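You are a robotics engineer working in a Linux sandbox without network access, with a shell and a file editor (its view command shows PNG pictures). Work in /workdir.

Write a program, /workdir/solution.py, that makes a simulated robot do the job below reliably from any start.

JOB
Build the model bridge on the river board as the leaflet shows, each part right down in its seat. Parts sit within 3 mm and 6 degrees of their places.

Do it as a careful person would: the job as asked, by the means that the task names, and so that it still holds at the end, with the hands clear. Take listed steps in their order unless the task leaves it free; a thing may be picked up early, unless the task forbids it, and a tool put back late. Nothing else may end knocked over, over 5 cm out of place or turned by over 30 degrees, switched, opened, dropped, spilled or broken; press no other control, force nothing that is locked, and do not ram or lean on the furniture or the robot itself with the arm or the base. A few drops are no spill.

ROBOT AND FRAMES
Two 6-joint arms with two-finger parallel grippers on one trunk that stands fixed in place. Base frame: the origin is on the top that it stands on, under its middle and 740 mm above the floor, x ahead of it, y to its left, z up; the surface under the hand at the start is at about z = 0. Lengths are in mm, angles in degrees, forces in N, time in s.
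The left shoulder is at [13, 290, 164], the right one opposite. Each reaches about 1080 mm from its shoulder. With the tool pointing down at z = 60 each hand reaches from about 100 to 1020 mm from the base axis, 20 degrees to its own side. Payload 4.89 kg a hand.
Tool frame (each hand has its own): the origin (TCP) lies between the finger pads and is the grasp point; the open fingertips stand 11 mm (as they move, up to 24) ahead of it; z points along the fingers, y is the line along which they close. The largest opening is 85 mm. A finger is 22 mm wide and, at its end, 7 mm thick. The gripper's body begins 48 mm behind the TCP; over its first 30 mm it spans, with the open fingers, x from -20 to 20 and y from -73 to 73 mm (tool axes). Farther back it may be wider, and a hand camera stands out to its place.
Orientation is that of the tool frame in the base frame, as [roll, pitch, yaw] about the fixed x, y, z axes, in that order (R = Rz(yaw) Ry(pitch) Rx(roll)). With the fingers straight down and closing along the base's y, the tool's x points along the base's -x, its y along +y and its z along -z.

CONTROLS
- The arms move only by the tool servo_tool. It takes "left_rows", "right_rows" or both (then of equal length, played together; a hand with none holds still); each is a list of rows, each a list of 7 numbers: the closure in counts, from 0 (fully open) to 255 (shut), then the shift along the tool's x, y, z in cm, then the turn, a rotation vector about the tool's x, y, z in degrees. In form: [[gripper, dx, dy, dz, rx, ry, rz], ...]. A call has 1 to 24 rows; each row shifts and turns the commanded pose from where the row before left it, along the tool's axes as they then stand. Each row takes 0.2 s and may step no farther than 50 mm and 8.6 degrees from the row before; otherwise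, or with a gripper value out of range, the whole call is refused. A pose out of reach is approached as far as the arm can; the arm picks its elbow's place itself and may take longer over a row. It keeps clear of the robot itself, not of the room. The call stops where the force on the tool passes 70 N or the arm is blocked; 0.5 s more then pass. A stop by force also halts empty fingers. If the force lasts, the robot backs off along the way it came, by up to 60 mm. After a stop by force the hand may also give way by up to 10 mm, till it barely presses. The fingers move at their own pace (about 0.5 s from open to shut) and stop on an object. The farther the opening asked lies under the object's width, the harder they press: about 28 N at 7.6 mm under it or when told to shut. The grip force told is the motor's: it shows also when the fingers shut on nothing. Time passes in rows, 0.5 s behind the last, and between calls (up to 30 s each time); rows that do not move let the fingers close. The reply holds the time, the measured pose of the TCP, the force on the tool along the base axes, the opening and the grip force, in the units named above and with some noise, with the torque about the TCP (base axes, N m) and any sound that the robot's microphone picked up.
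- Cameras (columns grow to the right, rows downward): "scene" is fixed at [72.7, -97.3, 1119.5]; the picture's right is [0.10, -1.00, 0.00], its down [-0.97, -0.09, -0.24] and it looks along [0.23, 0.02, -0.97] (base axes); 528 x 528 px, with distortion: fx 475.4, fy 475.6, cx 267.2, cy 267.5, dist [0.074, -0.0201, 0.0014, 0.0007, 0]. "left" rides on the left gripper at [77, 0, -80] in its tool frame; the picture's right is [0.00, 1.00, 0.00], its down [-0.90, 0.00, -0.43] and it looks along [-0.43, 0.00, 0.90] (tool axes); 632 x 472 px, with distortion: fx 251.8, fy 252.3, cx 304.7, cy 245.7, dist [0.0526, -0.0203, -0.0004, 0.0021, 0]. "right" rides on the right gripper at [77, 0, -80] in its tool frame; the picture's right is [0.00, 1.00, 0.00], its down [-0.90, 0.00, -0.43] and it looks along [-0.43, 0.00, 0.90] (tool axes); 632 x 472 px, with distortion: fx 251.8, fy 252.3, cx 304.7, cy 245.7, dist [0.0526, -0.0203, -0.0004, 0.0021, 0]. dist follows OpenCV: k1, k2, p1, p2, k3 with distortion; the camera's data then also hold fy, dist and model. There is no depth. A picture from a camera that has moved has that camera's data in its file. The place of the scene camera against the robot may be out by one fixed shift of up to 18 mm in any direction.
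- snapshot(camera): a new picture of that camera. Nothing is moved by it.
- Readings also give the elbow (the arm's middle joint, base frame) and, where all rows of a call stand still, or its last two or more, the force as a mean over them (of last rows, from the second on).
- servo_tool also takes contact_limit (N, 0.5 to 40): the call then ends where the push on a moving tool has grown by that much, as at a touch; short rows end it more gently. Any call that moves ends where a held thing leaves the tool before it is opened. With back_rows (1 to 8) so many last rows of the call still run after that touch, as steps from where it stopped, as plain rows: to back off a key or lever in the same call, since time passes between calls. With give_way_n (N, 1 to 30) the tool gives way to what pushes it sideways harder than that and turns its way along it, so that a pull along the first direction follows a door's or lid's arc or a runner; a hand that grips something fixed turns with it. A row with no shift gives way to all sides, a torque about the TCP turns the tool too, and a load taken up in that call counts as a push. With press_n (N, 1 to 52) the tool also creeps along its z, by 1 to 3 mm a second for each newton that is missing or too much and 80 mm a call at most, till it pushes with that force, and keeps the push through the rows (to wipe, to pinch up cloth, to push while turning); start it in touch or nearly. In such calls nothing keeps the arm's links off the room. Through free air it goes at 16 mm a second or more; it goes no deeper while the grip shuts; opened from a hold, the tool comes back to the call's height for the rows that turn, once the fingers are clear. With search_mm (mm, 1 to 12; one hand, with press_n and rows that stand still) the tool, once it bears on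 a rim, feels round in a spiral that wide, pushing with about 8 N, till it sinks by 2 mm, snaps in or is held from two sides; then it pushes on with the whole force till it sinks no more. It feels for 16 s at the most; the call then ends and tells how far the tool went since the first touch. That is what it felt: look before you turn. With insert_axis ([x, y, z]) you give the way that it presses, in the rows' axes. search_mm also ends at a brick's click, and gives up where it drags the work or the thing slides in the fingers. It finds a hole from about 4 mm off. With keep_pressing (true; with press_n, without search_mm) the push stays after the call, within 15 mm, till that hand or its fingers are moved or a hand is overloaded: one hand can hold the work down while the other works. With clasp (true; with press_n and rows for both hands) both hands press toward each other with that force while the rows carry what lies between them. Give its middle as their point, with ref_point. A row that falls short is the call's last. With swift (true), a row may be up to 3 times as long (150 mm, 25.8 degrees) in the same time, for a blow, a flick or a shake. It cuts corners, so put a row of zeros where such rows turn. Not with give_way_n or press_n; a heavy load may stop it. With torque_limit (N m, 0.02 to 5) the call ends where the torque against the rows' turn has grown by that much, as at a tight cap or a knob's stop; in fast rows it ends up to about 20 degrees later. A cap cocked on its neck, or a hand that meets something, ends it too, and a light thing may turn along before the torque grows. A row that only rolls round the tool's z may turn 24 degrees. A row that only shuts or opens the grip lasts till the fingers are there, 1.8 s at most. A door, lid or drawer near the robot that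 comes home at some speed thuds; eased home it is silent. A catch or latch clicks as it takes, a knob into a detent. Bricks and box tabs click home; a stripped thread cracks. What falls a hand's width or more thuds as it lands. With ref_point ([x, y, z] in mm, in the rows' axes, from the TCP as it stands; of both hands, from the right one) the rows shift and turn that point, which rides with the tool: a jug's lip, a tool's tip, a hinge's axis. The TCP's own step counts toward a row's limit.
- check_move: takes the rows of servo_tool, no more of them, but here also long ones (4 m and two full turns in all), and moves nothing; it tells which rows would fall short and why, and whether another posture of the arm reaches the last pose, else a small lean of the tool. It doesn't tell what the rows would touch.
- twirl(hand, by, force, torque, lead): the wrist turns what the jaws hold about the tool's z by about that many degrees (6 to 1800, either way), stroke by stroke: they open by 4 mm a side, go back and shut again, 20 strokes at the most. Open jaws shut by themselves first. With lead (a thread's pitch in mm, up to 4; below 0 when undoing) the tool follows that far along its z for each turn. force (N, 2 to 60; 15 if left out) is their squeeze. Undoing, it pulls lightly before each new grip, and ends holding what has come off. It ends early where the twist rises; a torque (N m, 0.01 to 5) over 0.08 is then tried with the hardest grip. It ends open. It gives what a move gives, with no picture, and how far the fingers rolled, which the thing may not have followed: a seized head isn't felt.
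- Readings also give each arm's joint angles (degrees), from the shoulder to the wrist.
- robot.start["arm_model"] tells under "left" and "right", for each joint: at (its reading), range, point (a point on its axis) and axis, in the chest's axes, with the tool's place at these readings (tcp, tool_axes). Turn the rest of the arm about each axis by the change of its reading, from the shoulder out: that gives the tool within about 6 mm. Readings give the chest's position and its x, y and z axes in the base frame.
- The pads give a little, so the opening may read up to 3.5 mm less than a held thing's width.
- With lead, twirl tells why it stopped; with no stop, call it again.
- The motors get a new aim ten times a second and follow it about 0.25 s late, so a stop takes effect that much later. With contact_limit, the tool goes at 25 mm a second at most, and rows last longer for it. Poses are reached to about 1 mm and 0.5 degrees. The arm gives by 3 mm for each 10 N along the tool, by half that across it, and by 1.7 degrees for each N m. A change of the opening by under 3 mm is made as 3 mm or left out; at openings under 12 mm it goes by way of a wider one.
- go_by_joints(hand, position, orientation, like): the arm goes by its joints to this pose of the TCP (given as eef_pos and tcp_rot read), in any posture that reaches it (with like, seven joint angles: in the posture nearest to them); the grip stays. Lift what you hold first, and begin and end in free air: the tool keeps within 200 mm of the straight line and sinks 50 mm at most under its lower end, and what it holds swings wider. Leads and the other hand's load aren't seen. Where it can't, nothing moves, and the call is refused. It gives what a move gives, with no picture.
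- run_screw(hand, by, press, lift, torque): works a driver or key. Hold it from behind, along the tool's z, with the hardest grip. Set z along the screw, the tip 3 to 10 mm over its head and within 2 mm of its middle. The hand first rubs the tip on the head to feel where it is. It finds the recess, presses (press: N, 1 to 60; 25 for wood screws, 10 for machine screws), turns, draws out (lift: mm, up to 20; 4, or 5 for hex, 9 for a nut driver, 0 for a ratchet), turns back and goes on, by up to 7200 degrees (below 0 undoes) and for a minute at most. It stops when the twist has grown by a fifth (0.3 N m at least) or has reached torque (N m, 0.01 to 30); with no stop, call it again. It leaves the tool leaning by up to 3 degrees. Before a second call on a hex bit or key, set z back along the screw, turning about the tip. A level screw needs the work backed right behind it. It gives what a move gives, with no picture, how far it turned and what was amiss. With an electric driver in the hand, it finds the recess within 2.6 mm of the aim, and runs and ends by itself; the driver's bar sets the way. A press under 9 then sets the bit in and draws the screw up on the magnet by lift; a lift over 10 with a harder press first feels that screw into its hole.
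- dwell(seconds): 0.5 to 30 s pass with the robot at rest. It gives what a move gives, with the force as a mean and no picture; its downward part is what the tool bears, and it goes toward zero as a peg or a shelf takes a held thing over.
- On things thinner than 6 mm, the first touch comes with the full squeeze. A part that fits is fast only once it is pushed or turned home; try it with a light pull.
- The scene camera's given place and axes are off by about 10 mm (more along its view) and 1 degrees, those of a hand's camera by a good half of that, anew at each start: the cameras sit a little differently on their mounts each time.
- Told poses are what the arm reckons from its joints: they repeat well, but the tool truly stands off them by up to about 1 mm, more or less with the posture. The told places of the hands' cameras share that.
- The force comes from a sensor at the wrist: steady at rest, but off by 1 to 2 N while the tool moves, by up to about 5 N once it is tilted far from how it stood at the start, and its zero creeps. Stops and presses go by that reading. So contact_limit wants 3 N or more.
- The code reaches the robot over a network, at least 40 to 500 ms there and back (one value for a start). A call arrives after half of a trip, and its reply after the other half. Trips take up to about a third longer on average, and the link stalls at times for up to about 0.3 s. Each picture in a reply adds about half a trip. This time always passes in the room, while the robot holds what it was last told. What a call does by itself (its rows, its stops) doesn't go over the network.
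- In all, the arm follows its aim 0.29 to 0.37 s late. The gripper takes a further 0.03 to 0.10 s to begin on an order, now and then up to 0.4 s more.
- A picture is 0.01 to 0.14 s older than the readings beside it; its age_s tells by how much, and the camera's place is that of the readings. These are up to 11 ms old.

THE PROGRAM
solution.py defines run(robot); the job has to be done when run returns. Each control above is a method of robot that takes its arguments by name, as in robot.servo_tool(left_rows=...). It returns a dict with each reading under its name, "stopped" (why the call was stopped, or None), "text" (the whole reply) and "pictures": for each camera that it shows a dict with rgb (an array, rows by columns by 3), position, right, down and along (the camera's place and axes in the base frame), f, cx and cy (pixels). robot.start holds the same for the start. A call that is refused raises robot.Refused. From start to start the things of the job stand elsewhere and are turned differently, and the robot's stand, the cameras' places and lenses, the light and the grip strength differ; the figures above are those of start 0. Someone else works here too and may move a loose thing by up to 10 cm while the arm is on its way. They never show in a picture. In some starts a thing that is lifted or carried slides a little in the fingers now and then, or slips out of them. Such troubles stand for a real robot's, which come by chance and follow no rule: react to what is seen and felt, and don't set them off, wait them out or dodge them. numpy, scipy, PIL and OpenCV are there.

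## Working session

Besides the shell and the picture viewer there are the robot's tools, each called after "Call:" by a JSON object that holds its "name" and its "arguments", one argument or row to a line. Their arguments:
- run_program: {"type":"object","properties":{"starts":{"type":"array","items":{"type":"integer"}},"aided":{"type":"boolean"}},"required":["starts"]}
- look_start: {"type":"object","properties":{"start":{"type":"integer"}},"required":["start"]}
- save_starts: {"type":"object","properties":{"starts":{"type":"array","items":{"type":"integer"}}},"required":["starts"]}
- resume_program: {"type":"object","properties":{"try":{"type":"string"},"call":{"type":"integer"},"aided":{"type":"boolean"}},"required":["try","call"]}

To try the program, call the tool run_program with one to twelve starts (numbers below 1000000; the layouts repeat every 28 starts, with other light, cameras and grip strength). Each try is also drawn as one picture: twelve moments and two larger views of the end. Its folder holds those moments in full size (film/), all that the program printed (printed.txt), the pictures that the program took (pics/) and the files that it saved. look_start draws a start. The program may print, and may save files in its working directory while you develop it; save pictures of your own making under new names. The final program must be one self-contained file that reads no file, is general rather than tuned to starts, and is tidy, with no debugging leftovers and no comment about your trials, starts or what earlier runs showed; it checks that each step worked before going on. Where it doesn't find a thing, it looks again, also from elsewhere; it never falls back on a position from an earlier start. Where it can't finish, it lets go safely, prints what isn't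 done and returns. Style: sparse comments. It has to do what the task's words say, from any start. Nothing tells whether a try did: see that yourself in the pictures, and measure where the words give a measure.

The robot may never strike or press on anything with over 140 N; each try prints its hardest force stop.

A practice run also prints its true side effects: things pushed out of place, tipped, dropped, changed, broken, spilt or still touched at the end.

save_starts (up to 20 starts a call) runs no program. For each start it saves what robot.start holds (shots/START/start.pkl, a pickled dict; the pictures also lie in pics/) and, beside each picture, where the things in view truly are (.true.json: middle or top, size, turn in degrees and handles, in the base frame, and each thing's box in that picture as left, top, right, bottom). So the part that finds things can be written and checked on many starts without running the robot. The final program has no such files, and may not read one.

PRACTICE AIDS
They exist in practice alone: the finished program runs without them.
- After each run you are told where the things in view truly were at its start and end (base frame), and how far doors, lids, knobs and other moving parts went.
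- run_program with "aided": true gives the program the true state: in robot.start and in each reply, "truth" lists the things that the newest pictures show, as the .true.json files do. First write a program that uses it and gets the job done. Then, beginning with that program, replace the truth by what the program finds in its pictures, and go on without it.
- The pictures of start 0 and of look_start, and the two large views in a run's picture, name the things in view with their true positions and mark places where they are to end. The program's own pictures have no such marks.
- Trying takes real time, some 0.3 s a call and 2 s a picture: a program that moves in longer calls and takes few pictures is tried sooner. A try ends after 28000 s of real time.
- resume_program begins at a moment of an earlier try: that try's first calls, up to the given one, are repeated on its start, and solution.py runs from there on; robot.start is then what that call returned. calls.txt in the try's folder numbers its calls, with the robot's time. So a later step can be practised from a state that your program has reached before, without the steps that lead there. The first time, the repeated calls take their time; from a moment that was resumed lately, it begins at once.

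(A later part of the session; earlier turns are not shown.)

```bash
cd /workdir && ls && wc -l src/*.py && cat src/a_geom.py src/b_arm.py src/c_kit.py
```

```text
an3.py
an4.py
an5.py
an_reach.py
an_reach2.py
calls.py
col1.py
col2.py
dbg.py
dev.py
devtail.py
e.py
ed.py
ev.py
geo1.py
geo2.py
geo3.py
load.py
mk.py
mont.py
pics
replay.py
rp.py
runs
sh.py
shots
simplan.py
solution.py
src
src_v1
src_v2a
st.py
start0
t0.py
t1.py
t2.py
t3.py
t4.py
t5.py
t6.py
t7.py
t8.py
t9.py
t_a.py
t_mot.py
t_pair.py
t_proto.py
t_reach.py
t_surv.py
tr_slide.py
v
vdev.py
why.py
x1.npy
   152 src/a_geom.py
   180 src/b_arm.py
   151 src/c_kit.py
   410 src/d_vision.py
   192 src/e_motion.py
    82 src/f_grips.py
   408 src/g_room.py
   219 src/h_plan.py
   304 src/i_job.py
  2098 total
"""Builds the model bridge: finds the parts with the hand cameras and seats them in the leaflet's order."""
import bisect
import contextlib
import copy
import functools
import itertools

import cv2
import numpy as np
from scipy import ndimage
from scipy.optimize import least_squares, linear_sum_assignment
from scipy.spatial import ConvexHull
from scipy.spatial.transform import Rotation

HANDS = ("left", "right")
OTHER = {"left": "right", "right": "left"}
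UP = np.array([0.0, 0.0, 1.0])
FINGERS_DOWN = np.diag([-1.0, 1.0, -1.0, 1.0])


# ---------------------------------------------------------------- poses

def pose(x=0.0, y=0.0, z=0.0, yaw=0.0, pitch=0.0, roll=0.0):
    T = np.eye(4)
    T[:3, :3] = Rotation.from_euler("xyz", [roll, pitch, yaw], degrees=True).as_matrix()
    T[:3, 3] = x, y, z
    return T


def tool(x, y, z, yaw=0.0, tilt=0.0):
    """Fingers down, the camera behind the heading yaw; tilt leans the hand about its closing line."""
    return pose(x, y, z, yaw) @ FINGERS_DOWN @ pose(pitch=tilt)


def twist(v):
    """Pose from a shift (mm) and a rotation vector (degrees)."""
    T = np.eye(4)
    T[:3, :3] = cv2.Rodrigues(np.radians(np.asarray(v[3:6], float)))[0]
    T[:3, 3] = v[:3]
    return T


def twists(shifts, spins):
    T = np.tile(np.eye(4), (len(shifts), 1, 1))
    T[:, :3, :3], T[:, :3, 3] = Rotation.from_rotvec(spins, degrees=True).as_matrix(), shifts
    return T


def untwist(T):
    return np.r_[T[:3, 3], Rotation.from_matrix(T[:3, :3]).as_rotvec(degrees=True)]


def inv(T):
    out = np.eye(4)
    out[:3, :3] = T[:3, :3].T
    out[:3, 3] = -T[:3, :3].T @ T[:3, 3]
    return out


def apply(T, points):
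    return np.asarray(points) @ T[:3, :3].T + T[:3, 3]


def shifted(T, by):
    out = T.copy()
    out[:3, 3] += by
    return out


def raised(T, dz):
    return shifted(T, dz * UP)


def backed(T, distance):
    """A tool's pose, drawn back the steepest way that its pads allow."""
    closing = T[..., :3, 1]
    out = np.array(T)
    out[..., :3, 3] += distance * unit(UP - closing * closing[..., 2:])
    return out


def turned(T, spin, about):
    """A pose turned by a rotation vector about a point, both in the base frame."""
    return pose(*about) @ twist(np.r_[0, 0, 0, spin]) @ pose(*-about) @ T


def swing(a, b):
    """The least turn that takes one direction to another."""
    return unit(np.cross(a, b)) * np.degrees(np.arccos(np.clip(a @ b, -1, 1)))


def heading(T):
    return np.degrees(np.arctan2(T[1, 0], T[0, 0]))


def lean(T):
    return np.degrees(np.arccos(np.clip(T[2, 2], -1, 1)))


def wrap(angle, period=360.0):
    return (angle + period / 2) % period - period / 2


def unit(v):
    return v / np.maximum(np.linalg.norm(v, axis=-1, keepdims=True), 1e-9)


def dot(a, b):
    return np.einsum("...i,...i->...", a, b)


def by_axis(axis, along, across, about, tip):
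    """Figures for the shifts and turns of a frame, by whether its axes lie along this direction or across it."""
    on = np.abs(axis) > 0.7
    return np.r_[np.where(on, along, across), np.where(on, about, tip)]


def box_points(xs, ys, zs):
    return np.array(list(itertools.product(xs, ys, zs)), float)


class Solid:
    """Convex hull of some points, in one colour; a round one shows no creases."""

    def __init__(self, points, colour="any", round_=False):
        hull = ConvexHull(points)
        self.points = np.asarray(points, float)[hull.vertices]
        self.planes = np.unique(hull.equations.round(4) + 0.0, axis=0)
        self.colour, self.round = colour, round_

    def edges(self):
        on = np.abs(self.points @ self.planes[:, :3].T + self.planes[:, 3]) < 0.04
        return [(self.points[i], self.points[j]) for i, j in itertools.combinations(range(len(on)), 2)
                if (on[i] & on[j]).sum() >= 2]

    def moved(self, T):
        out = copy.copy(self)
        out.points = apply(T, self.points)
        normals = self.planes[:, :3] @ T[:3, :3].T
        out.planes = np.c_[normals, self.planes[:, 3] - normals @ T[:3, 3]]
        return out

    def distance(self, points):
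        return (points @ self.planes[:, :3].T + self.planes[:, 3]).max(-1)

    def meet(self, eye, rays):
        """How far along each ray from the eye the solid begins (inf: never), and at which face."""
        rate = rays @ self.planes[:, :3].T
        t = -(self.planes[:, :3] @ eye + self.planes[:, 3]) / np.where(np.abs(rate) < 1e-9, 1e-9, rate)
        entering = np.where(rate < -1e-9, t, -np.inf)
        near, far = entering.max(1), np.where(rate < -1e-9, np.inf, t).min(1)
        return np.where((near < far) & (far > 0), near, np.inf), entering.argmax(1)
# ---------------------------------------------------------------- the robot's own shape

SHOULDER = {"left": np.array([60.0, 420.0, 164.0]), "right": np.array([60.0, -420.0, 164.0])}
SIDE = {"left": -1.0, "right": 1.0}
UPPER, FOREARM, WRIST_OFFSET, WRIST_LINK, TOOL_LENGTH = 425.0, 392.0, 134.0, 100.0, 242.0
LINK_RADII = np.array([64, 60, 50, 55, 38, 40, 40, 40, 40, 24, 20], float)
LINK_PAIRS = [(i, j) for i in (0, 1, 2) for j in range(5, 11)] + [(4, j) for j in range(7, 11)]
MAST = (np.array([[0, 0, 0], [-105, 0, 110], [-5, 0, 110]], float),
        np.array([[0, 0, 20], [55, 0, 110], [-190, 0, 950]], float), np.array([52.0, 27.0, 22.0]))


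def segment_gap(a0, a1, b0, b1):
    u, v, w = a1 - a0, b1 - b0, a0 - b0
    a, b, c, d, e = dot(u, u) + 1e-9, dot(u, v), dot(v, v) + 1e-9, dot(u, w), dot(v, w)
    s = np.clip((b * e - c * d) / np.maximum(a * c - b * b, 1e-9), 0, 1)
    t = np.clip((b * s + e) / c, 0, 1)
    s = np.clip((b * t - d) / a, 0, 1)
    return np.linalg.norm(w + s[..., None] * u - t[..., None] * v, axis=-1)


class Posture:
    """Elbow-up inverse kinematics for a batch of tool poses, with the links and the load as capsules."""

    def __init__(self, hand, poses, load=None):
        T = np.asarray(poses).reshape(-1, 4, 4)
        base, side = SHOULDER[hand], SIDE[hand]
        tx, ty, tz, tcp = (T[:, :3, i] for i in range(4))
        wrist = tcp - TOOL_LENGTH * tz
        d = wrist - base
        span = np.hypot(d[:, 0], d[:, 1])
        pan = np.arctan2(d[:, 1], d[:, 0]) - side * np.arcsin(np.clip(WRIST_OFFSET / span, 0, 1))
        out = np.c_[np.cos(pan), np.sin(pan), 0 * pan]
        left = np.cross(UP, out)
        aside = side * left
        link = unit(np.cross(tz, left))
        knuckle = wrist - WRIST_LINK * link - WRIST_OFFSET * aside
        r, h = dot(knuckle - base, out), knuckle[:, 2] - base[2]
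        bend = np.arccos(np.clip((r * r + h * h - UPPER ** 2 - FOREARM ** 2) / (2 * UPPER * FOREARM), -1, 1))
        lift = np.arctan2(r, h) - np.arctan2(FOREARM * np.sin(bend), UPPER + FOREARM * np.cos(bend))
        upper = np.sin(lift)[:, None] * out + np.cos(lift)[:, None] * UP
        elbow = base + UPPER * upper
        self.pan, self.lift, self.bend = np.degrees([pan, lift, bend])
        self.roll = np.degrees(np.arctan2(dot(np.cross(link, tx), tz), -dot(link, tx)))
        self.within = ((span > WRIST_OFFSET + 25) & (np.abs(self.pan) < 165) & (self.lift > -90) & (self.lift < 108)
                       & (self.bend > 9) & (self.bend < 162) & (np.abs(self.roll) < 171))
        ends = [(base * [1, 1, 0] + 0 * d, base + 20 * UP + 0 * d),
                (base + 38 * aside, base + 158 * aside),
                (base + 138 * aside, base + 138 * aside + 400 * upper),
                (elbow + 27 * aside, elbow + 147 * aside),
                (elbow + 7 * aside, knuckle + 7 * aside),
                (knuckle - 13 * aside, knuckle + 127 * aside),
                (wrist - 110 * link, wrist + 10 * link),
                (wrist - 20 * tz, wrist + 60 * tz),
                (wrist + 60 * tz, tcp - 85 * tz),
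                (tcp - 35 * tz - 48 * ty, tcp - 35 * tz + 48 * ty),
                (tcp - 100 * tz + 40 * tx, tcp - 92 * tz + 82 * tx)]
        self.hand, self.radii = hand, LINK_RADII
        if load:
            order, half = np.argsort(load.shape.size), np.diag(load.shape.size - load.shape.size.min()) / 2
            for side in (half[order[1]], -half[order[1]]):
                ends.append([tcp + T[:, :3, :3] @ apply(load.T, load.shape.middle + side + s * half[order[2]]) for s in (1, -1)])
            self.radii = np.r_[LINK_RADII, [load.shape.size.min() / 2] * 2]
        self.a, self.b = (np.stack(e, 1) for e in zip(*ends))

    def gaps_to(self, a, b, radii):
        gaps = segment_gap(self.a[:, :, None], self.b[:, :, None], a, b) - self.radii[:, None] - radii
        return gaps.min((1, 2))

    def slack(self):
        """For each pose, the room to spare before the arm would refuse it for its joints, itself, the mast or the other arm's foot."""
        i, j = np.array(LINK_PAIRS).T
        own = segment_gap(self.a[:, i], self.b[:, i], self.a[:, j], self.b[:, j]) - LINK_RADII[i] - LINK_RADII[j]
        own = (own - np.where(j == 10, 22, 38)).min(1)
        foot = SHOULDER[OTHER[self.hand]]
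        fixed = np.minimum(self.gaps_to(*MAST) - 16, self.gaps_to(foot * [1, 1, 0], foot + 20 * UP, LINK_RADII[0]) - 26)
        return np.where(self.within, np.minimum(own, fixed), -99.0)

    def slack_to(self, other):
        return self.gaps_to(other.a[:, None], other.b[:, None], other.radii) - 24


def fingertip(gap):
    return float(np.interp(gap, [0, 18, 32, 45, 65, 85], [24.1, 24.2, 23.4, 21.8, 17.4, 10.9]))


def gripper_pieces(gap):
    """Corner points of the two fingers, their linkages and the palm, in the tool frame."""
    tip, half, pieces = fingertip(gap), gap / 2, []
    for s in (1, -1):
        pieces.append(np.r_[box_points((-11, 11), (s * half, s * (half + 7)), (tip, tip - 38)),
                            box_points((-8, 8), (s * (half + 13),), (tip - 20, tip - 38))])
        pieces.append(np.r_[box_points((-13.5, 13.5), (s * (half + 1), s * (half + 19)), (tip - 38, tip - 50)),
                            box_points((-13.5, 13.5), (s * (0.6 * half + 47),), (0.6 * tip - 55, 0.6 * tip - 72)),
                            box_points((-19.5, 19.5), (s * half, s * (half + 14)), (tip - 50,)),
                            box_points((-19.5, 19.5), (s * 6, s * 30), (-75, -82))])
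    pieces.append(np.r_[box_points((-20, 20), (-36, 36), (-62, -140)), box_points((-37, 37), (-18, 18), (-64, -140))])
    return pieces


def surface_points(corners, step):
    points = []
    for a, b, c in corners[ConvexHull(corners).simplices]:
        n = int(max(np.linalg.norm(b - a), np.linalg.norm(c - a), np.linalg.norm(c - b)) / step * 1.5) + 1
        points += [a + (b - a) * i / n + (c - a) * j / n for i in range(n + 1) for j in range(n + 1 - i)]
    points = np.array(points)
    return np.r_[corners, points[np.unique(np.round(points / step), axis=0, return_index=True)[1]]]


@functools.cache
def hand_cloud(gap):
    pieces = gripper_pieces(gap) + [box_points((58, 98), (-24, 24), (-70, -112)), box_points((30, 70), (-12, 12), (-92, -125))]
    return np.vstack([surface_points(p, 4.0 if i in (0, 2) else 8.0) for i, p in enumerate(pieces)])


def clearance(poses, cloud, solids):
    """Least distance between the cloud, carried through the poses, and the solids."""
    poses = np.asarray(poses).reshape(-1, 4, 4)
    points = (cloud @ poses[:, :3, :3].transpose(0, 2, 1) + poses[:, None, :3, 3])
    low, high, least = points.min(1), points.max(1), 40.0
    for solid in solids:
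        near = ((low < solid.points.max(0) + least) & (high > solid.points.min(0) - least)).all(1)
        if near.any():
            least = min(least, solid.distance(points[near].reshape(-1, 3)).min())
    return least


def link_clearance(posture, solids):
    """For each pose, the distance of the links from the solids; shoulder and hand are surer of their places than the rest."""
    t = np.linspace(0, 1, 9)[:, None, None, None]
    points = posture.a[:, 1:9] * (1 - t) + posture.b[:, 1:9] * t
    radii = np.broadcast_to(LINK_RADII[1:9] - [10, 0, 0, 0, 0, 0, 0, 10], points.shape[:3])
    gaps, low = np.full(radii.shape, 40.0), points[..., 2] - radii - 40
    for solid in solids:
        near = low < solid.points[:, 2].max()
        gaps[near] = np.minimum(gaps[near], solid.distance(points[near]) - radii[near])
    return gaps.min((0, 2))


def between(A, B, step=30.0, turn=8.0):
    """Poses on the straight way from A (left out) to B."""
    spin = untwist(inv(A) @ B)[3:]
    shift = B[:3, 3] - A[:3, 3]
    n = max(1, int(np.ceil(max(np.linalg.norm(shift) / step, np.linalg.norm(spin) / turn))))
    return [shifted(A @ twist(np.r_[0, 0, 0, spin * i / n]), shift * i / n) for i in range(1, n + 1)]


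def sweep(hand, A, B, arc):
    """Poses from A (left out) to B, straight or round the shoulder, turning the way that the wrist allows."""
    ends = Posture(hand, [A, B])
    yaws, leans = [], []
    for T, guess in zip((A, B), ends.pan + ends.roll):
        spin = swing(-UP, T[:3, 2])
        yaws.append(guess + wrap(heading(twist(np.r_[0, 0, 0, -spin]) @ T @ FINGERS_DOWN) - guess))
        leans.append(spin @ pose(yaw=yaws[-1])[:3, :3])

    def places(t):
        line = A[:3, 3] * (1 - t) + B[:3, 3] * t
        a, b = (complex(*(T[:2, 3] - SHOULDER[hand][:2])) for T in (A, B))
        z = (abs(a) * (1 - t) + abs(b) * t) * np.exp(1j * (np.angle(a) * (1 - t) + np.angle(b) * t))
        return np.c_[SHOULDER[hand][:2] + np.c_[z.real, z.imag], line[:, 2]] if arc else line

    length = np.linalg.norm(np.diff(places(np.linspace(0, 1, 20)[:, None]), axis=0), axis=1).sum()
    turn = np.hypot(yaws[1] - yaws[0], np.linalg.norm(leans[1] - leans[0]))
    t = np.linspace(0, 1, int(max(length / 44, turn / 8)) + 2)[1:, None]
    headings = twists(places(t), UP * (yaws[0] * (1 - t) + yaws[1] * t))
    return list(headings @ twists(0 * t * UP, leans[0] * (1 - t) + leans[1] * t) @ FINGERS_DOWN)


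def detours(hand, A, B, load, slack):
    """Ways from A to B by two stops drawn at random, for tight corners; the shortest first."""
    def free(a, b):
        return Posture(hand, sweep(hand, a, b, False), load).slack().min() > slack

    rng, line = np.random.default_rng(0), np.array([A] + sweep(hand, A, B, False))
    stops = line[rng.integers(len(line), size=400)] @ twists(np.zeros((400, 3)), rng.normal(0, [14, 14, 30], (400, 3)))
    stops[:, :3, 3] += np.c_[rng.normal(0, 70, (400, 2)), rng.exponential(50, 400)]
    stops = stops[Posture(hand, stops, load).slack() > 4][:160]
    ways = [[A, a, b, B] for a, b in itertools.product([T for T in stops if free(A, T)], [T for T in stops if free(T, B)])]
    ways.sort(key=lambda way: np.linalg.norm(np.diff(way, axis=0)[:, :3] * [100, 100, 100, 1], axis=(1, 2)).sum())
    return (way for way in ways[:400] if free(way[1], way[2]))
# ---------------------------------------------------------------- the kit

def block(xs, ys, zs, colour):
    return Solid(box_points(xs, ys, zs), colour)


def plate(outline, half, colour):
    """An outline in the x-z plane, with a thickness along y."""
    return Solid([(x, y, z) for x, z in outline for y in (-half, half)], colour)


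def patch(xs, ys, z, colour, layer=1):
    """Colour printed on a level face."""
    return block(xs, ys, (z - 0.3, z + 0.02 * layer), colour)


def disc(radius, z, sides=12):
    angles = np.arange(sides) * 2 * np.pi / sides
    return np.c_[radius * np.cos(angles), radius * np.sin(angles), np.full(sides, z)]


class Shape:
    """A kind of thing: its solids as seen, its bodies as bumped into, and samples along its edges."""

    def __init__(self, name, solids, bodies=None, period=180, samples=None):
        self.name, self.solids, self.period, self.members = name, solids, period, [(self, np.eye(4))]
        self.hull = Solid(np.vstack([s.points for s in solids]))
        self.bodies = bodies or [self.hull]
        self.size = np.ptp(self.hull.points, axis=0)
        self.middle = (self.hull.points.max(0) + self.hull.points.min(0)) / 2
        self.points, self.tangents, self.weights = samples or edge_samples(solids, np.clip(self.size.max() / 45, 1.5, 6.0))

    def cloud(self):
        return np.vstack([surface_points(s.points, 6.0) for s in self.bodies])

    def lowest(self, T):
        return apply(T, self.hull.points)[:, 2].min()

    def apart(self, A, B):
        """How far a corner has to go from one pose to the other."""
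        twins = [apply(B @ pose(yaw=turn), self.hull.points) for turn in range(0, 360, self.period)]
        return np.linalg.norm(twins - apply(A, self.hull.points), axis=2).max(1).min()

    def slides(self, T, share=0.25):
        """Poses in steps along its length, out to a share of that either way."""
        n = int(share * self.size.max() / 10)
        return [T @ pose(*(10 * i * (self.size == self.size.max()))) for i in range(-n, n + 1)]

    def laid(self, T, level):
        """The nearest pose in which it lies square on this level."""
        axis = T[:3, np.abs(T[2, :3]).argmax()]
        T = turned(T, swing(axis * np.sign(axis[2]), UP), apply(T, self.middle))
        return raised(T, level - self.lowest(T))


def moved(solids, T):
    return [s.moved(T) for s in solids]


def joined(name, members, period=360):
    """One shape out of several (shape, pose) pairs."""
    samples = zip(*((apply(T, s.points), s.tangents @ T[:3, :3].T, s.weights) for s, T in members))
    shape = Shape(name, [b for s, T in members for b in moved(s.solids, T)], [b for s, T in members for b in moved(s.bodies, T)],
                  period, [np.concatenate(column) for column in samples])
    shape.members = members
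    return shape


def edge_samples(solids, step):
    """Points, directions and weights along the edges; of two that run close together the upper, later one counts."""
    samples, taken = [], np.zeros((0, 2, 3))
    for solid in (s for s in reversed(solids) if s.colour != "any"):
        for a, b in sorted(solid.edges(), key=lambda ends: -ends[0][2] - ends[1][2]):
            length = np.linalg.norm(b - a)
            if length > 2.2:
                n, inset = max(3, int(length / step)), min(1.5 / length, 0.3)
                points = a + (b - a) * np.linspace(inset, 1 - inset, n)[:, None]
                beside = taken[np.abs(unit(taken[:, 1] - taken[:, 0]) @ (b - a)) > 0.99 * length]
                gaps = segment_gap(points[:, None], points[:, None], beside[:, 0], beside[:, 1])
                samples += [(p, (b - a) / length, (6 / n) ** 0.5) for p in points[(gaps > 1.15).all(1)]]
                taken = np.r_[taken, [(a, b)]]
    return map(np.array, zip(*samples))


def board_shape():
    outline = [(sx * x, sy * y) for x, y in ((225, 47), (222.7, 52.7), (217, 55)) for sx in (1, -1) for sy in (1, -1)]
    solids = [Solid([(x, y, z) for x, y in outline for z in zs], colour)
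              for zs, colour in (((0, 19.9), "wood"), ((19.7, 20), "green"))]
    solids.append(patch((-55, 55), (-55.01, 55.01), 20, "blue"))
    for s in (1, -1):
        solids += [patch((s * 54, s * 71), (-55.02, 55.02), 20, "any", 2),
                   patch((s * 75.7, s * 100.3), (-28.3, 28.3), 20, "wood"),
                   patch((s * 104.6, s * 215.2), (-22.3, 22.3), 20, "wood")]
    return Shape("board", solids)


def pier_shape():
    body = Solid(np.r_[box_points((-11.95, 11.95), (-27.9, 27.9), (1, 33.9)), box_points((-11, 11), (-27, 27), (0,))], "stone")
    peg = Solid(np.r_[disc(4, 33.8), disc(4, 42.5), disc(2.2, 46)], "wood", True)
    return Shape("pier", [body, peg], [body, peg])


def deck_shape():
    solids = [block((-103, 103), (-29, 29), (0, 13.9), "wood"), patch((-103.01, 103.01), (-29.01, 29.01), 14, "road", 0)]
    solids += [patch((-84.3, 84.3), (y - 3.3, y + 3.3), 14, "wood") for y in (-22, 22)]
    solids += [patch((x - 7, x + 7), (-1.2, 1.2), 14, "white") for x in range(-56, 57, 28)]
    return Shape("deck", solids)


def truss_shape():
    pieces = [[(-82.8, 0), (82.8, 0), (84, 1.2), (84, 14), (82.1, 18), (-82.1, 18), (-84, 14), (-84, 1.2)],
              [(-64.2, 55), (64.2, 55), (58.9, 66), (-58.9, 66)]]
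    for s in (1, -1):
        pieces += [[(s * x, z) for x, z in outline] for outline in (
            [(84, 14), (58.9, 66), (49.5, 66), (74.5, 14)],
            [(5.3, 65), (5.3, 70.5), (6.8, 72), (35.2, 72), (36.7, 70.5), (36.7, 65)],
            [(47.3, 65), (47.3, 70.5), (48.8, 72), (56, 72), (59.38, 65)])]
    solids = [plate(outline, 3, "red") for outline in pieces]
    return Shape("truss", solids + [plate([(-73, 18), (73, 18), (55, 55), (-55, 55)], 2.9, "any")])


def beam_shape():
    pieces = [[(-31, 7), (31, 7), (31, 20), (-31, 20)],
              [(-17.2, 0), (17.2, 0), (18.7, 1.5), (18.7, 8), (-18.7, 8), (-18.7, 1.5)]]
    pieces += [[(s * x, z) for x, z in ((26.8, 0), (31, 0), (31, 8), (25.3, 8), (25.3, 1.5))] for s in (1, -1)]
    return Shape("beam", [plate(outline, 5, "yellow").moved(pose(yaw=90)) for outline in pieces])


def ramp_shape():
    slope = pose(z=28, pitch=-np.degrees(np.arctan2(40, 110)))
    solids = [plate([(-55, 0), (55, 0), (55, 48), (-55, 8)], 22, "wood"), patch((-57.5, 57.5), (-21, 21), 0, "road").moved(slope)]
    solids += [patch((x - 7, x + 7), (-1.2, 1.2), 0, "white", 2).moved(slope) for x in (-42, -14, 14, 42)]
    return Shape("ramp", solids, period=360)


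BOARD, PIER, DECK, TRUSS, BEAM, RAMP = board_shape(), pier_shape(), deck_shape(), truss_shape(), beam_shape(), ramp_shape()
HOLDER = Shape("holder", [block((-55, 55), (-38, 38), (0, 26), "wood")])
RACK = joined("rack", [(HOLDER, pose()), (TRUSS, pose(0, 22, 12)), (TRUSS, pose(0, -22, 12))], 180)
TABLE = block((-2000, 2000), (-2000, 2000), (-100, 0), "any")
LEAFLET = Shape("leaflet", [plate([(-96, 0), (-94, 0), (58, 264), (56, 265)], 210, "paper"), block((-94, 96), (-210, 210), (0, 1), "paper")],
                [plate([(-98, 0), (97, 0), (70, 267), (54, 267)], 212, "any")], 360)

# The leaflet's steps in their order: the seats in the board's frame, how deep they are, and which part forms them.
SEATS = {PIER: [pose(x, 0, 14) for x in (88, -88)],
         DECK: [pose(0, 0, 48)],
         TRUSS: [pose(0, y, 53) for y in (22, -22)],
         BEAM: [pose(x, 0, 112) for x in (0, 42, -42)],
         RAMP: [pose(160, 0, 14, 180), pose(-160, 0, 14)]}
DEPTHS = {PIER: 6, DECK: 12, TRUSS: 9, BEAM: 13, RAMP: 6}
BEARERS = {DECK: PIER, TRUSS: DECK, BEAM: TRUSS}
```

```bash
cd /workdir && cat src/i_job.py
```

```text
# ---------------------------------------------------------------- building

# Sideways offsets (along the pads, across them) for further tries at a seat; at (0, 0) the hand looks again first.
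NUDGES = [(0, 0), (0, 0), (1.5, 0), (-1.5, 0), (0, 0), (0, 1.3), (0, -1.3)]
# Parts without a lead-in go in corner first, pitched and rolled by so much.
LEANS = {TRUSS: (0, 10), RAMP: (1.5, 4)}
# How far outward of its seat a part comes to rest on the rim.
RIMS = {PIER: (-30, 0), DECK: (0, 10), TRUSS: (0, -6), BEAM: (-10, 6), RAMP: (4, 6)}


class Builder:
    """Carries out the moves and checks what came of each."""

    def __init__(self, robot):
        self.room = Room()
        self.arms = Arms(robot, self.room)
        self.scout = Scout(robot, self.room, self.arms)
        self.planner = Planner(self.room, self.arms, self.scout)
        self.explored, self.lost = False, {}

    def reach(self, move):
        """Hovers over the part and measures its place from there; tells whether the move still holds."""
        hand, arms, scout, part = move.hand, self.arms, self.scout, move.part
        hover, arms.opening[hand] = backed(move.pick(), HOVER), move.opening
        if not (arms.make_way(OTHER[hand], move.course, polite=False) and arms.travel(hand, hover, then=[move.pick()])):
            self.planner.note_failure(move)
            raise Setback(f"the {hand} hand found no way to the {part.shape.name}")
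        view = scout.look(hand)
        scout.locate(view, part)
        scout.take_in(view)
        if part.thing not in self.room.things:
            raise Setback(f"the {part.shape.name} is no longer where it was", (part.shape, part.middle))
        near = np.abs(untwist(inv(hover) @ backed(move.pick(), HOVER))).max() < 8
        return near and self.planner.room_to_take(move, self.room.obstacles(part)) < np.inf

    def take(self, move):
        """Grips the part and lifts it."""
        hand, arms, part, T = move.hand, self.arms, move.part, move.pick()
        arms.opening[hand] = move.opening
        arms.line(hand, backed(T, HOVER - 8))
        touched = arms.line(hand, T, step=6, still=2, contact_limit=8)
        # The pads centre the part and square it up; along them it stays where it stood.
        miss = untwist(inv(arms.measured(hand)) @ T)
        if not touched:
            arms.set_fingers(hand, 0)
        trace("took", touched, arms.gap(hand), miss, arms.force(hand))  # dev
        self.room.remove(part)
        if touched or abs(arms.gap(hand) - move.grip.width) > 3.6:
            self.planner.note_failure(move)
            self.let_go(hand, move.opening)
            raise Setback(f"the {part.shape.name} was not gripped", (part.shape, part.middle))
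        arms.load[hand] = Load(part.shape, twist(miss * [1, 0, 1, 0, 1, 0]) @ inv(move.grip.T), move.grip.width, part.thing.level is not None)
        if TRIAL: TRIAL(self, hand, "took")  # dev
        arms.line(hand, raised(arms.aim[hand], 24), step=8)

    def let_go(self, hand, opening):
        self.arms.set_fingers(hand, opening)
        self.arms.line(hand, backed(self.arms.aim[hand], HOVER), step=15, still=2)

    def carry(self, move):
        arms, hand, load = self.arms, move.hand, self.arms.load[move.hand]
        stops = move.stops(load, arms.aim[hand], self.room, self.room.obstacles())
        if not any(arms.travel(hand, stop, then=[move.target @ inv(load.T)]) for stop in stops):
            self.planner.note_failure(move)
            raise Setback(f"no way was found to carry the {load.shape.name}")

    def lay_down(self, hand, depth):
        """Lowers the held part until it rests on something, and lets go of it."""
        arms, load = self.arms, self.arms.load[hand]
        arms.line(hand, raised(arms.aim[hand], -depth), step=3, contact_limit=3.5)
        T = arms.measured(hand) @ load.T
        trace("laid", load.shape.name, untwist(T), load.shape.lowest(T))  # dev
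        self.room.add(Thing(load.shape, load.shape.laid(T, 0.0)))
        self.let_go(hand, load.width + 12)

    def shed(self, hand):
        """Frees the hand by laying its part on the table; failing that, on whatever is under it."""
        arms, load, planner = self.arms, self.arms.load[hand], self.planner
        arms.rise(hand, arms.aim[hand][2, 3] + 40)
        part = Part(Thing(load.shape, arms.aim[hand] @ load.T))
        takes = sorted(planner.lies(0.0, hand, part, Grip(inv(load.T), load.width, 0)), key=lambda move: move.cost)
        moves = (move for take in takes for move in itertools.islice(planner.set_downs(take, self.room.obstacles(), []), 6))
        any(arms.travel(hand, raised(move.target @ inv(load.T), 28)) for move in moves)
        self.lay_down(hand, load.shape.lowest(arms.aim[hand] @ load.T) + 6)

    def look_with_load(self, hand, level=False):
        """A picture, and from it the pose of the held part, which may have slid between the pads and, unless level, swung."""
        view, load = self.scout.look(hand), self.arms.load[hand]
        around, guess, closing = solids([self.room.site]), view.tool @ load.T, load.T[1, :3]
        REC.note(hand, load.shape.name, load.T, self.scout.mounts[hand], self.room.site.T, [(s.name, T) for s, T in self.room.built], level)  # dev

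        def fitted(start, along, down, swing, search=0):
            spread = by_axis(closing, 0.3, along, swing, 0.4)
            spread[2] = down
            return Fit([view], load.shape, start, spread, around, search * spread * (spread > 1), held=True)

        near = fitted(guess, 0.6, 0.15, 1)
        if level:
            wide = strongest(fitted(T, 4, 0.15, 1, 1.6) for T in load.shape.slides(guess))
        else:
            starts = [turned(guess, angle * view.tool[:3, 1], view.tool[:3, 3]) for angle in range(-30, 31, 6)]
            wide = strongest(fitted(fitted(T, 4, 5, 1, 1.6).T, 2, 3, 3) for T in starts)
        trace(" held", near.count, near.support, near.evidence, untwist(inv(guess) @ near.T), wide.support, wide.evidence, untwist(inv(guess) @ wide.T))  # dev
        slid = wide.evidence > max(1.15 * near.evidence, 0) + 3 and load.shape.apart(near.T, wide.T) > 1.5
        fit, load.sure = wide if slid else near, load.sure and (level or not slid)
        load.T = inv(view.tool) @ fit.T
        view.hide(moved(load.shape.solids, fit.T))
        return view

    def measure_site(self, views):
        site = self.room.site
        fit = Fit(views, site.shape, site.resting(), (3, 3, 1, 0.15, 0.15, 1), self.scout.backdrop(site), (4, 4, 0, 0, 0, 1))
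        trace(" site", fit.count, fit.support, untwist(inv(site.T) @ fit.T))  # dev
        if fit.support > 0.4:
            site.T = fit.T
        return fit.support > 0.4

    def bearing(self, views, shape):
        """The board's frame as the parts stand that are to bear this shape; they have a little play."""
        site = self.room.site
        if not self.measure_site(views):
            self.scout.find_board_again(views[0].hand)
            raise Setback("the board is not where it was")
        if shape not in BEARERS:
            return site.T
        bearers = joined("bearers", [member for member in self.room.built if member[0] is BEARERS[shape]])
        rest = joined("rest", [member for member in site.shape.members if member[0] is not BEARERS[shape]])
        fit = Fit(views, bearers, site.T, (0.5, 0.5, 0.5, 0.1, 0.1, 0.3), moved(rest.solids, site.T))
        trace(" bearers", fit.count, fit.support, untwist(inv(site.T) @ fit.T))  # dev
        return fit.T

    def outward(self, place):
        """The signs of the directions in a seat's frame that lead away from the middle of the board."""
        return np.where(place[:3, :3].T @ (place - self.room.site.T)[:3, 3] > -2, 1, -1)

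    def square_up(self, hand, place):
        """Presses the held part onto the rim of its seat, which levels it and tells how far down it sits between the pads."""
        arms, load = self.arms, self.arms.load[hand]
        rim = place @ pose(*(self.outward(place)[:2] * RIMS[load.shape]), DEPTHS[load.shape])
        arms.line(hand, raised(rim @ inv(load.T), 14), step=10)
        if not arms.line(hand, raised(rim @ inv(load.T), -16), step=2, contact_limit=3.5):
            raise Setback(f"the {load.shape.name} is not in the fingers as it seemed")
        arms.press_home(hand, 18)
        T = arms.measured(hand) @ load.T
        trace(" felt", untwist(inv(rim) @ T), arms.force(hand))  # dev
        load.T, load.sure = inv(arms.measured(hand)) @ raised(T, rim[2, 3] - T[2, 3]), True
        arms.line(hand, raised(rim @ inv(load.T), 8), step=5)

    def insert(self, hand, place):
        """Lowers the held part into its seat and presses it home; tells whether it is right down."""
        arms, load = self.arms, self.arms.load[hand]
        def show(w): trace(w, untwist(inv(place) @ arms.measured(hand) @ load.T), place[:3, :3].T @ arms.force(hand), bool(arms.reading["stopped"]))  # dev
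        depth, (pitch, roll) = DEPTHS[load.shape], LEANS.get(load.shape, (0, 0))
        way = np.sign([pitch, roll, 0]) * self.outward(place)
        corner = pose(*(way * load.shape.size / 2))

        def at(share, aside, height):
            tipped = pose(pitch=share * way[0] * pitch, roll=-share * way[1] * roll)
            return place @ pose(*(way * aside + height * UP)) @ corner @ tipped @ inv(corner) @ inv(load.T)

        arms.line(hand, at(1, -1.3, depth + 4))
        arms.line(hand, at(1, -1.3, depth - 5 if roll else -1.5), step=1.5 if roll else 2, contact_limit=3.5)
        show(" down")  # dev
        if roll:
            offset = arms.aim[hand] @ inv(at(1, -1.3, depth - 2))
            arms.press(hand, 3, [offset @ at(1, aside, depth - 2) for aside in (-1.3, -0.3, 0.7, 1.7)], 2)
            show(" slide")  # dev
            offset = arms.aim[hand] @ inv(at(1, 1, depth - 3))
            arms.press(hand, 6, [offset @ at(share, share, depth - 3) for share in (0.75, 0.5, 0.25, 0)], 3)
            show(" right")  # dev
        arms.press_home(hand, 9)
        show(" press")  # dev
        return (inv(place) @ arms.measured(hand) @ load.T)[2, 3] < 2.2

    def put(self, move):
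        """Brings the held part into its seat, by sight and then by feel."""
        hand, arms, load = move.hand, self.arms, self.arms.load[move.hand]
        shape, depth, seat = load.shape, DEPTHS[load.shape], inv(self.room.site.T) @ move.target
        seat = move.seat @ pose(yaw=180 * round(heading(inv(move.seat) @ seat) / 180))
        first = self.look_with_load(hand)
        place = self.bearing([first], shape) @ seat
        arms.line(hand, raised(place @ inv(load.T), depth + 30))
        for tries, (along, across) in enumerate(NUDGES):
            anew = not along and not across
            doubtful = not load.sure or anew and tries > 0
            if doubtful:
                self.square_up(hand, place)
            if arms.line(hand, raised(place @ inv(load.T), depth + 7), step=5, still=2, contact_limit=6):
                arms.line(hand, raised(arms.aim[hand], 10), step=5, still=2)
            if anew:
                place = self.bearing([first, self.look_with_load(hand, doubtful)], shape) @ seat
            if not load.sure:
                continue
            closing = arms.aim[hand][:3, 1]
            if self.insert(hand, shifted(place, along * unit(np.cross(closing, UP)) + across * closing)):
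                return
            arms.line(hand, raised(arms.aim[hand], 10), step=4)
        self.planner.note_failure(move)
        raise Setback(f"the {shape.name} would not go into its seat")

    def check(self, view):
        """Takes off the list a part that the view shows not to be right down in its seat."""
        room, site = self.room, self.room.site
        self.measure_site([view])
        for shape, seat in room.built:
            if any(BEARERS.get(other) is shape for other, _ in room.built):
                continue
            place, rest = site.T @ seat, [member for member in room.built if member[1] is not seat]
            around = moved(joined("rest", [(BOARD, pose())] + rest).solids, site.T)
            near = Fit([view], shape, place, (0.7,) * 6, around)
            if near.count > 50:
                wide = strongest(Fit([view], shape, T, (4, 4, 5, 5, 5, 3), around, (5, 5, 10, 0, 0, 0)) for T in shape.slides(place))
                trace("SEATED" if seat is room.built[-1][1] else "  still", shape.name, near.count, near.support, untwist(inv(place) @ near.T), wide.support, untwist(inv(place) @ wide.T), self.arms.reading["t"])  # dev
                if near.support < max(0.4, wide.support - 0.12):
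                    room.set_built(rest)
                    raise Setback(f"a {shape.name} does not seem to be in its seat", (shape, apply(place, shape.middle)))

    def carry_out(self, move):
        trace("move", move.part.shape.name, move.hand, move.cost, move.pick()[:3, 3], heading(move.pick()) + 180, 180 - lean(move.pick()), move.opening, "to", move.target[:3, 3], move.seat is not None)  # dev
        if self.reach(move):
            self.take(move)
            self.carry(move)
            if move.seat is None:
                self.lay_down(move.hand, 36)
            else:
                self.put(move)
                self.room.set_built(self.room.built + [(move.part.shape, move.seat)])
                self.let_go(move.hand, move.grip.width + 8)
                self.check(self.scout.look(move.hand))

    def advance(self, shape):
        """Gets the step of this shape on by one move."""
        room = self.room
        if room.missing(shape):
            self.lost.setdefault(shape, room.site.T[:3, 3])
        while self.lost:
            lost, place = self.lost.popitem()
            if room.missing(lost):
                self.scout.hunt(lost, place)
        for part, seat in itertools.product(room.parts(shape), room.open_seats(shape)):
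            if shape.apart(part.T, room.site.T @ seat) < 3.2:
                room.remove(part)
                room.set_built(room.built + [(shape, seat)])
                return
        move = self.planner.next_move(shape)
        if not move:
            room.things = [thing for thing in room.things if thing.level is not None]
            for hand in HANDS:
                any(self.arms.travel(hand, T, polite=True) for T in self.arms.rests[hand][:8])
            raise Setback(f"no way was found to bring a {shape.name} to its seat" if room.parts(shape) else f"a {shape.name} is missing")
        self.carry_out(move)

    def inspect(self):
        """Looks the finished bridge over from two sides."""
        for view in itertools.islice(self.scout.looks_round(self.room.site.T[:3, 3], (240, 300)), 2):
            self.check(view)

    def free_hands(self):
        for hand in HANDS:
            if self.arms.load[hand]:
                self.shed(hand)

    def build(self):
        """Goes on until the bridge stands, or until several rounds in a row have brought it no further."""
        most, idle = 0, 0
        while idle < 10:
            self.arms.link_room = 14.0 if idle < 6 else 4.0
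            REC.checkpoint(self)  # dev
            try:
                self.free_hands()
                if not self.explored:
                    self.scout.explore()
                    self.explored = True
                    continue  # dev
                shape = next((shape for shape in SEATS if self.room.open_seats(shape)), None)
                if shape:
                    self.advance(shape)
                else:
                    self.inspect()
                    return
            except Setback as setback:
                print(setback)
                trace("SETBACK", setback, self.arms.reading["t"], setback.lost and setback.lost[1])  # dev
                self.lost.update([setback.lost] if setback.lost else [])
            most, idle = max(most, len(self.room.built)), (idle + 1) * (len(self.room.built) <= most)

    def finish(self):
        """Lets go, takes the hands away and tells what is left undone."""
        for hand in HANDS:
            with contextlib.suppress(Setback):
                if self.arms.load[hand]:
                    self.lay_down(hand, self.arms.aim[hand][2, 3])
            with contextlib.suppress(Setback):
                self.arms.rise(hand, 260)
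        undone = [f"{len(seats)} x {shape.name}" for shape in SEATS if (seats := self.room.open_seats(shape))]
        print("Not in place: " + ", ".join(undone) if undone else "The bridge is built.")


def run(robot):
    robot = REC.wrap(robot)  # dev
    builder = Builder(robot)
    if RESUME: builder = REC.resume(robot)  # dev
    builder.build()
    builder.finish()
```

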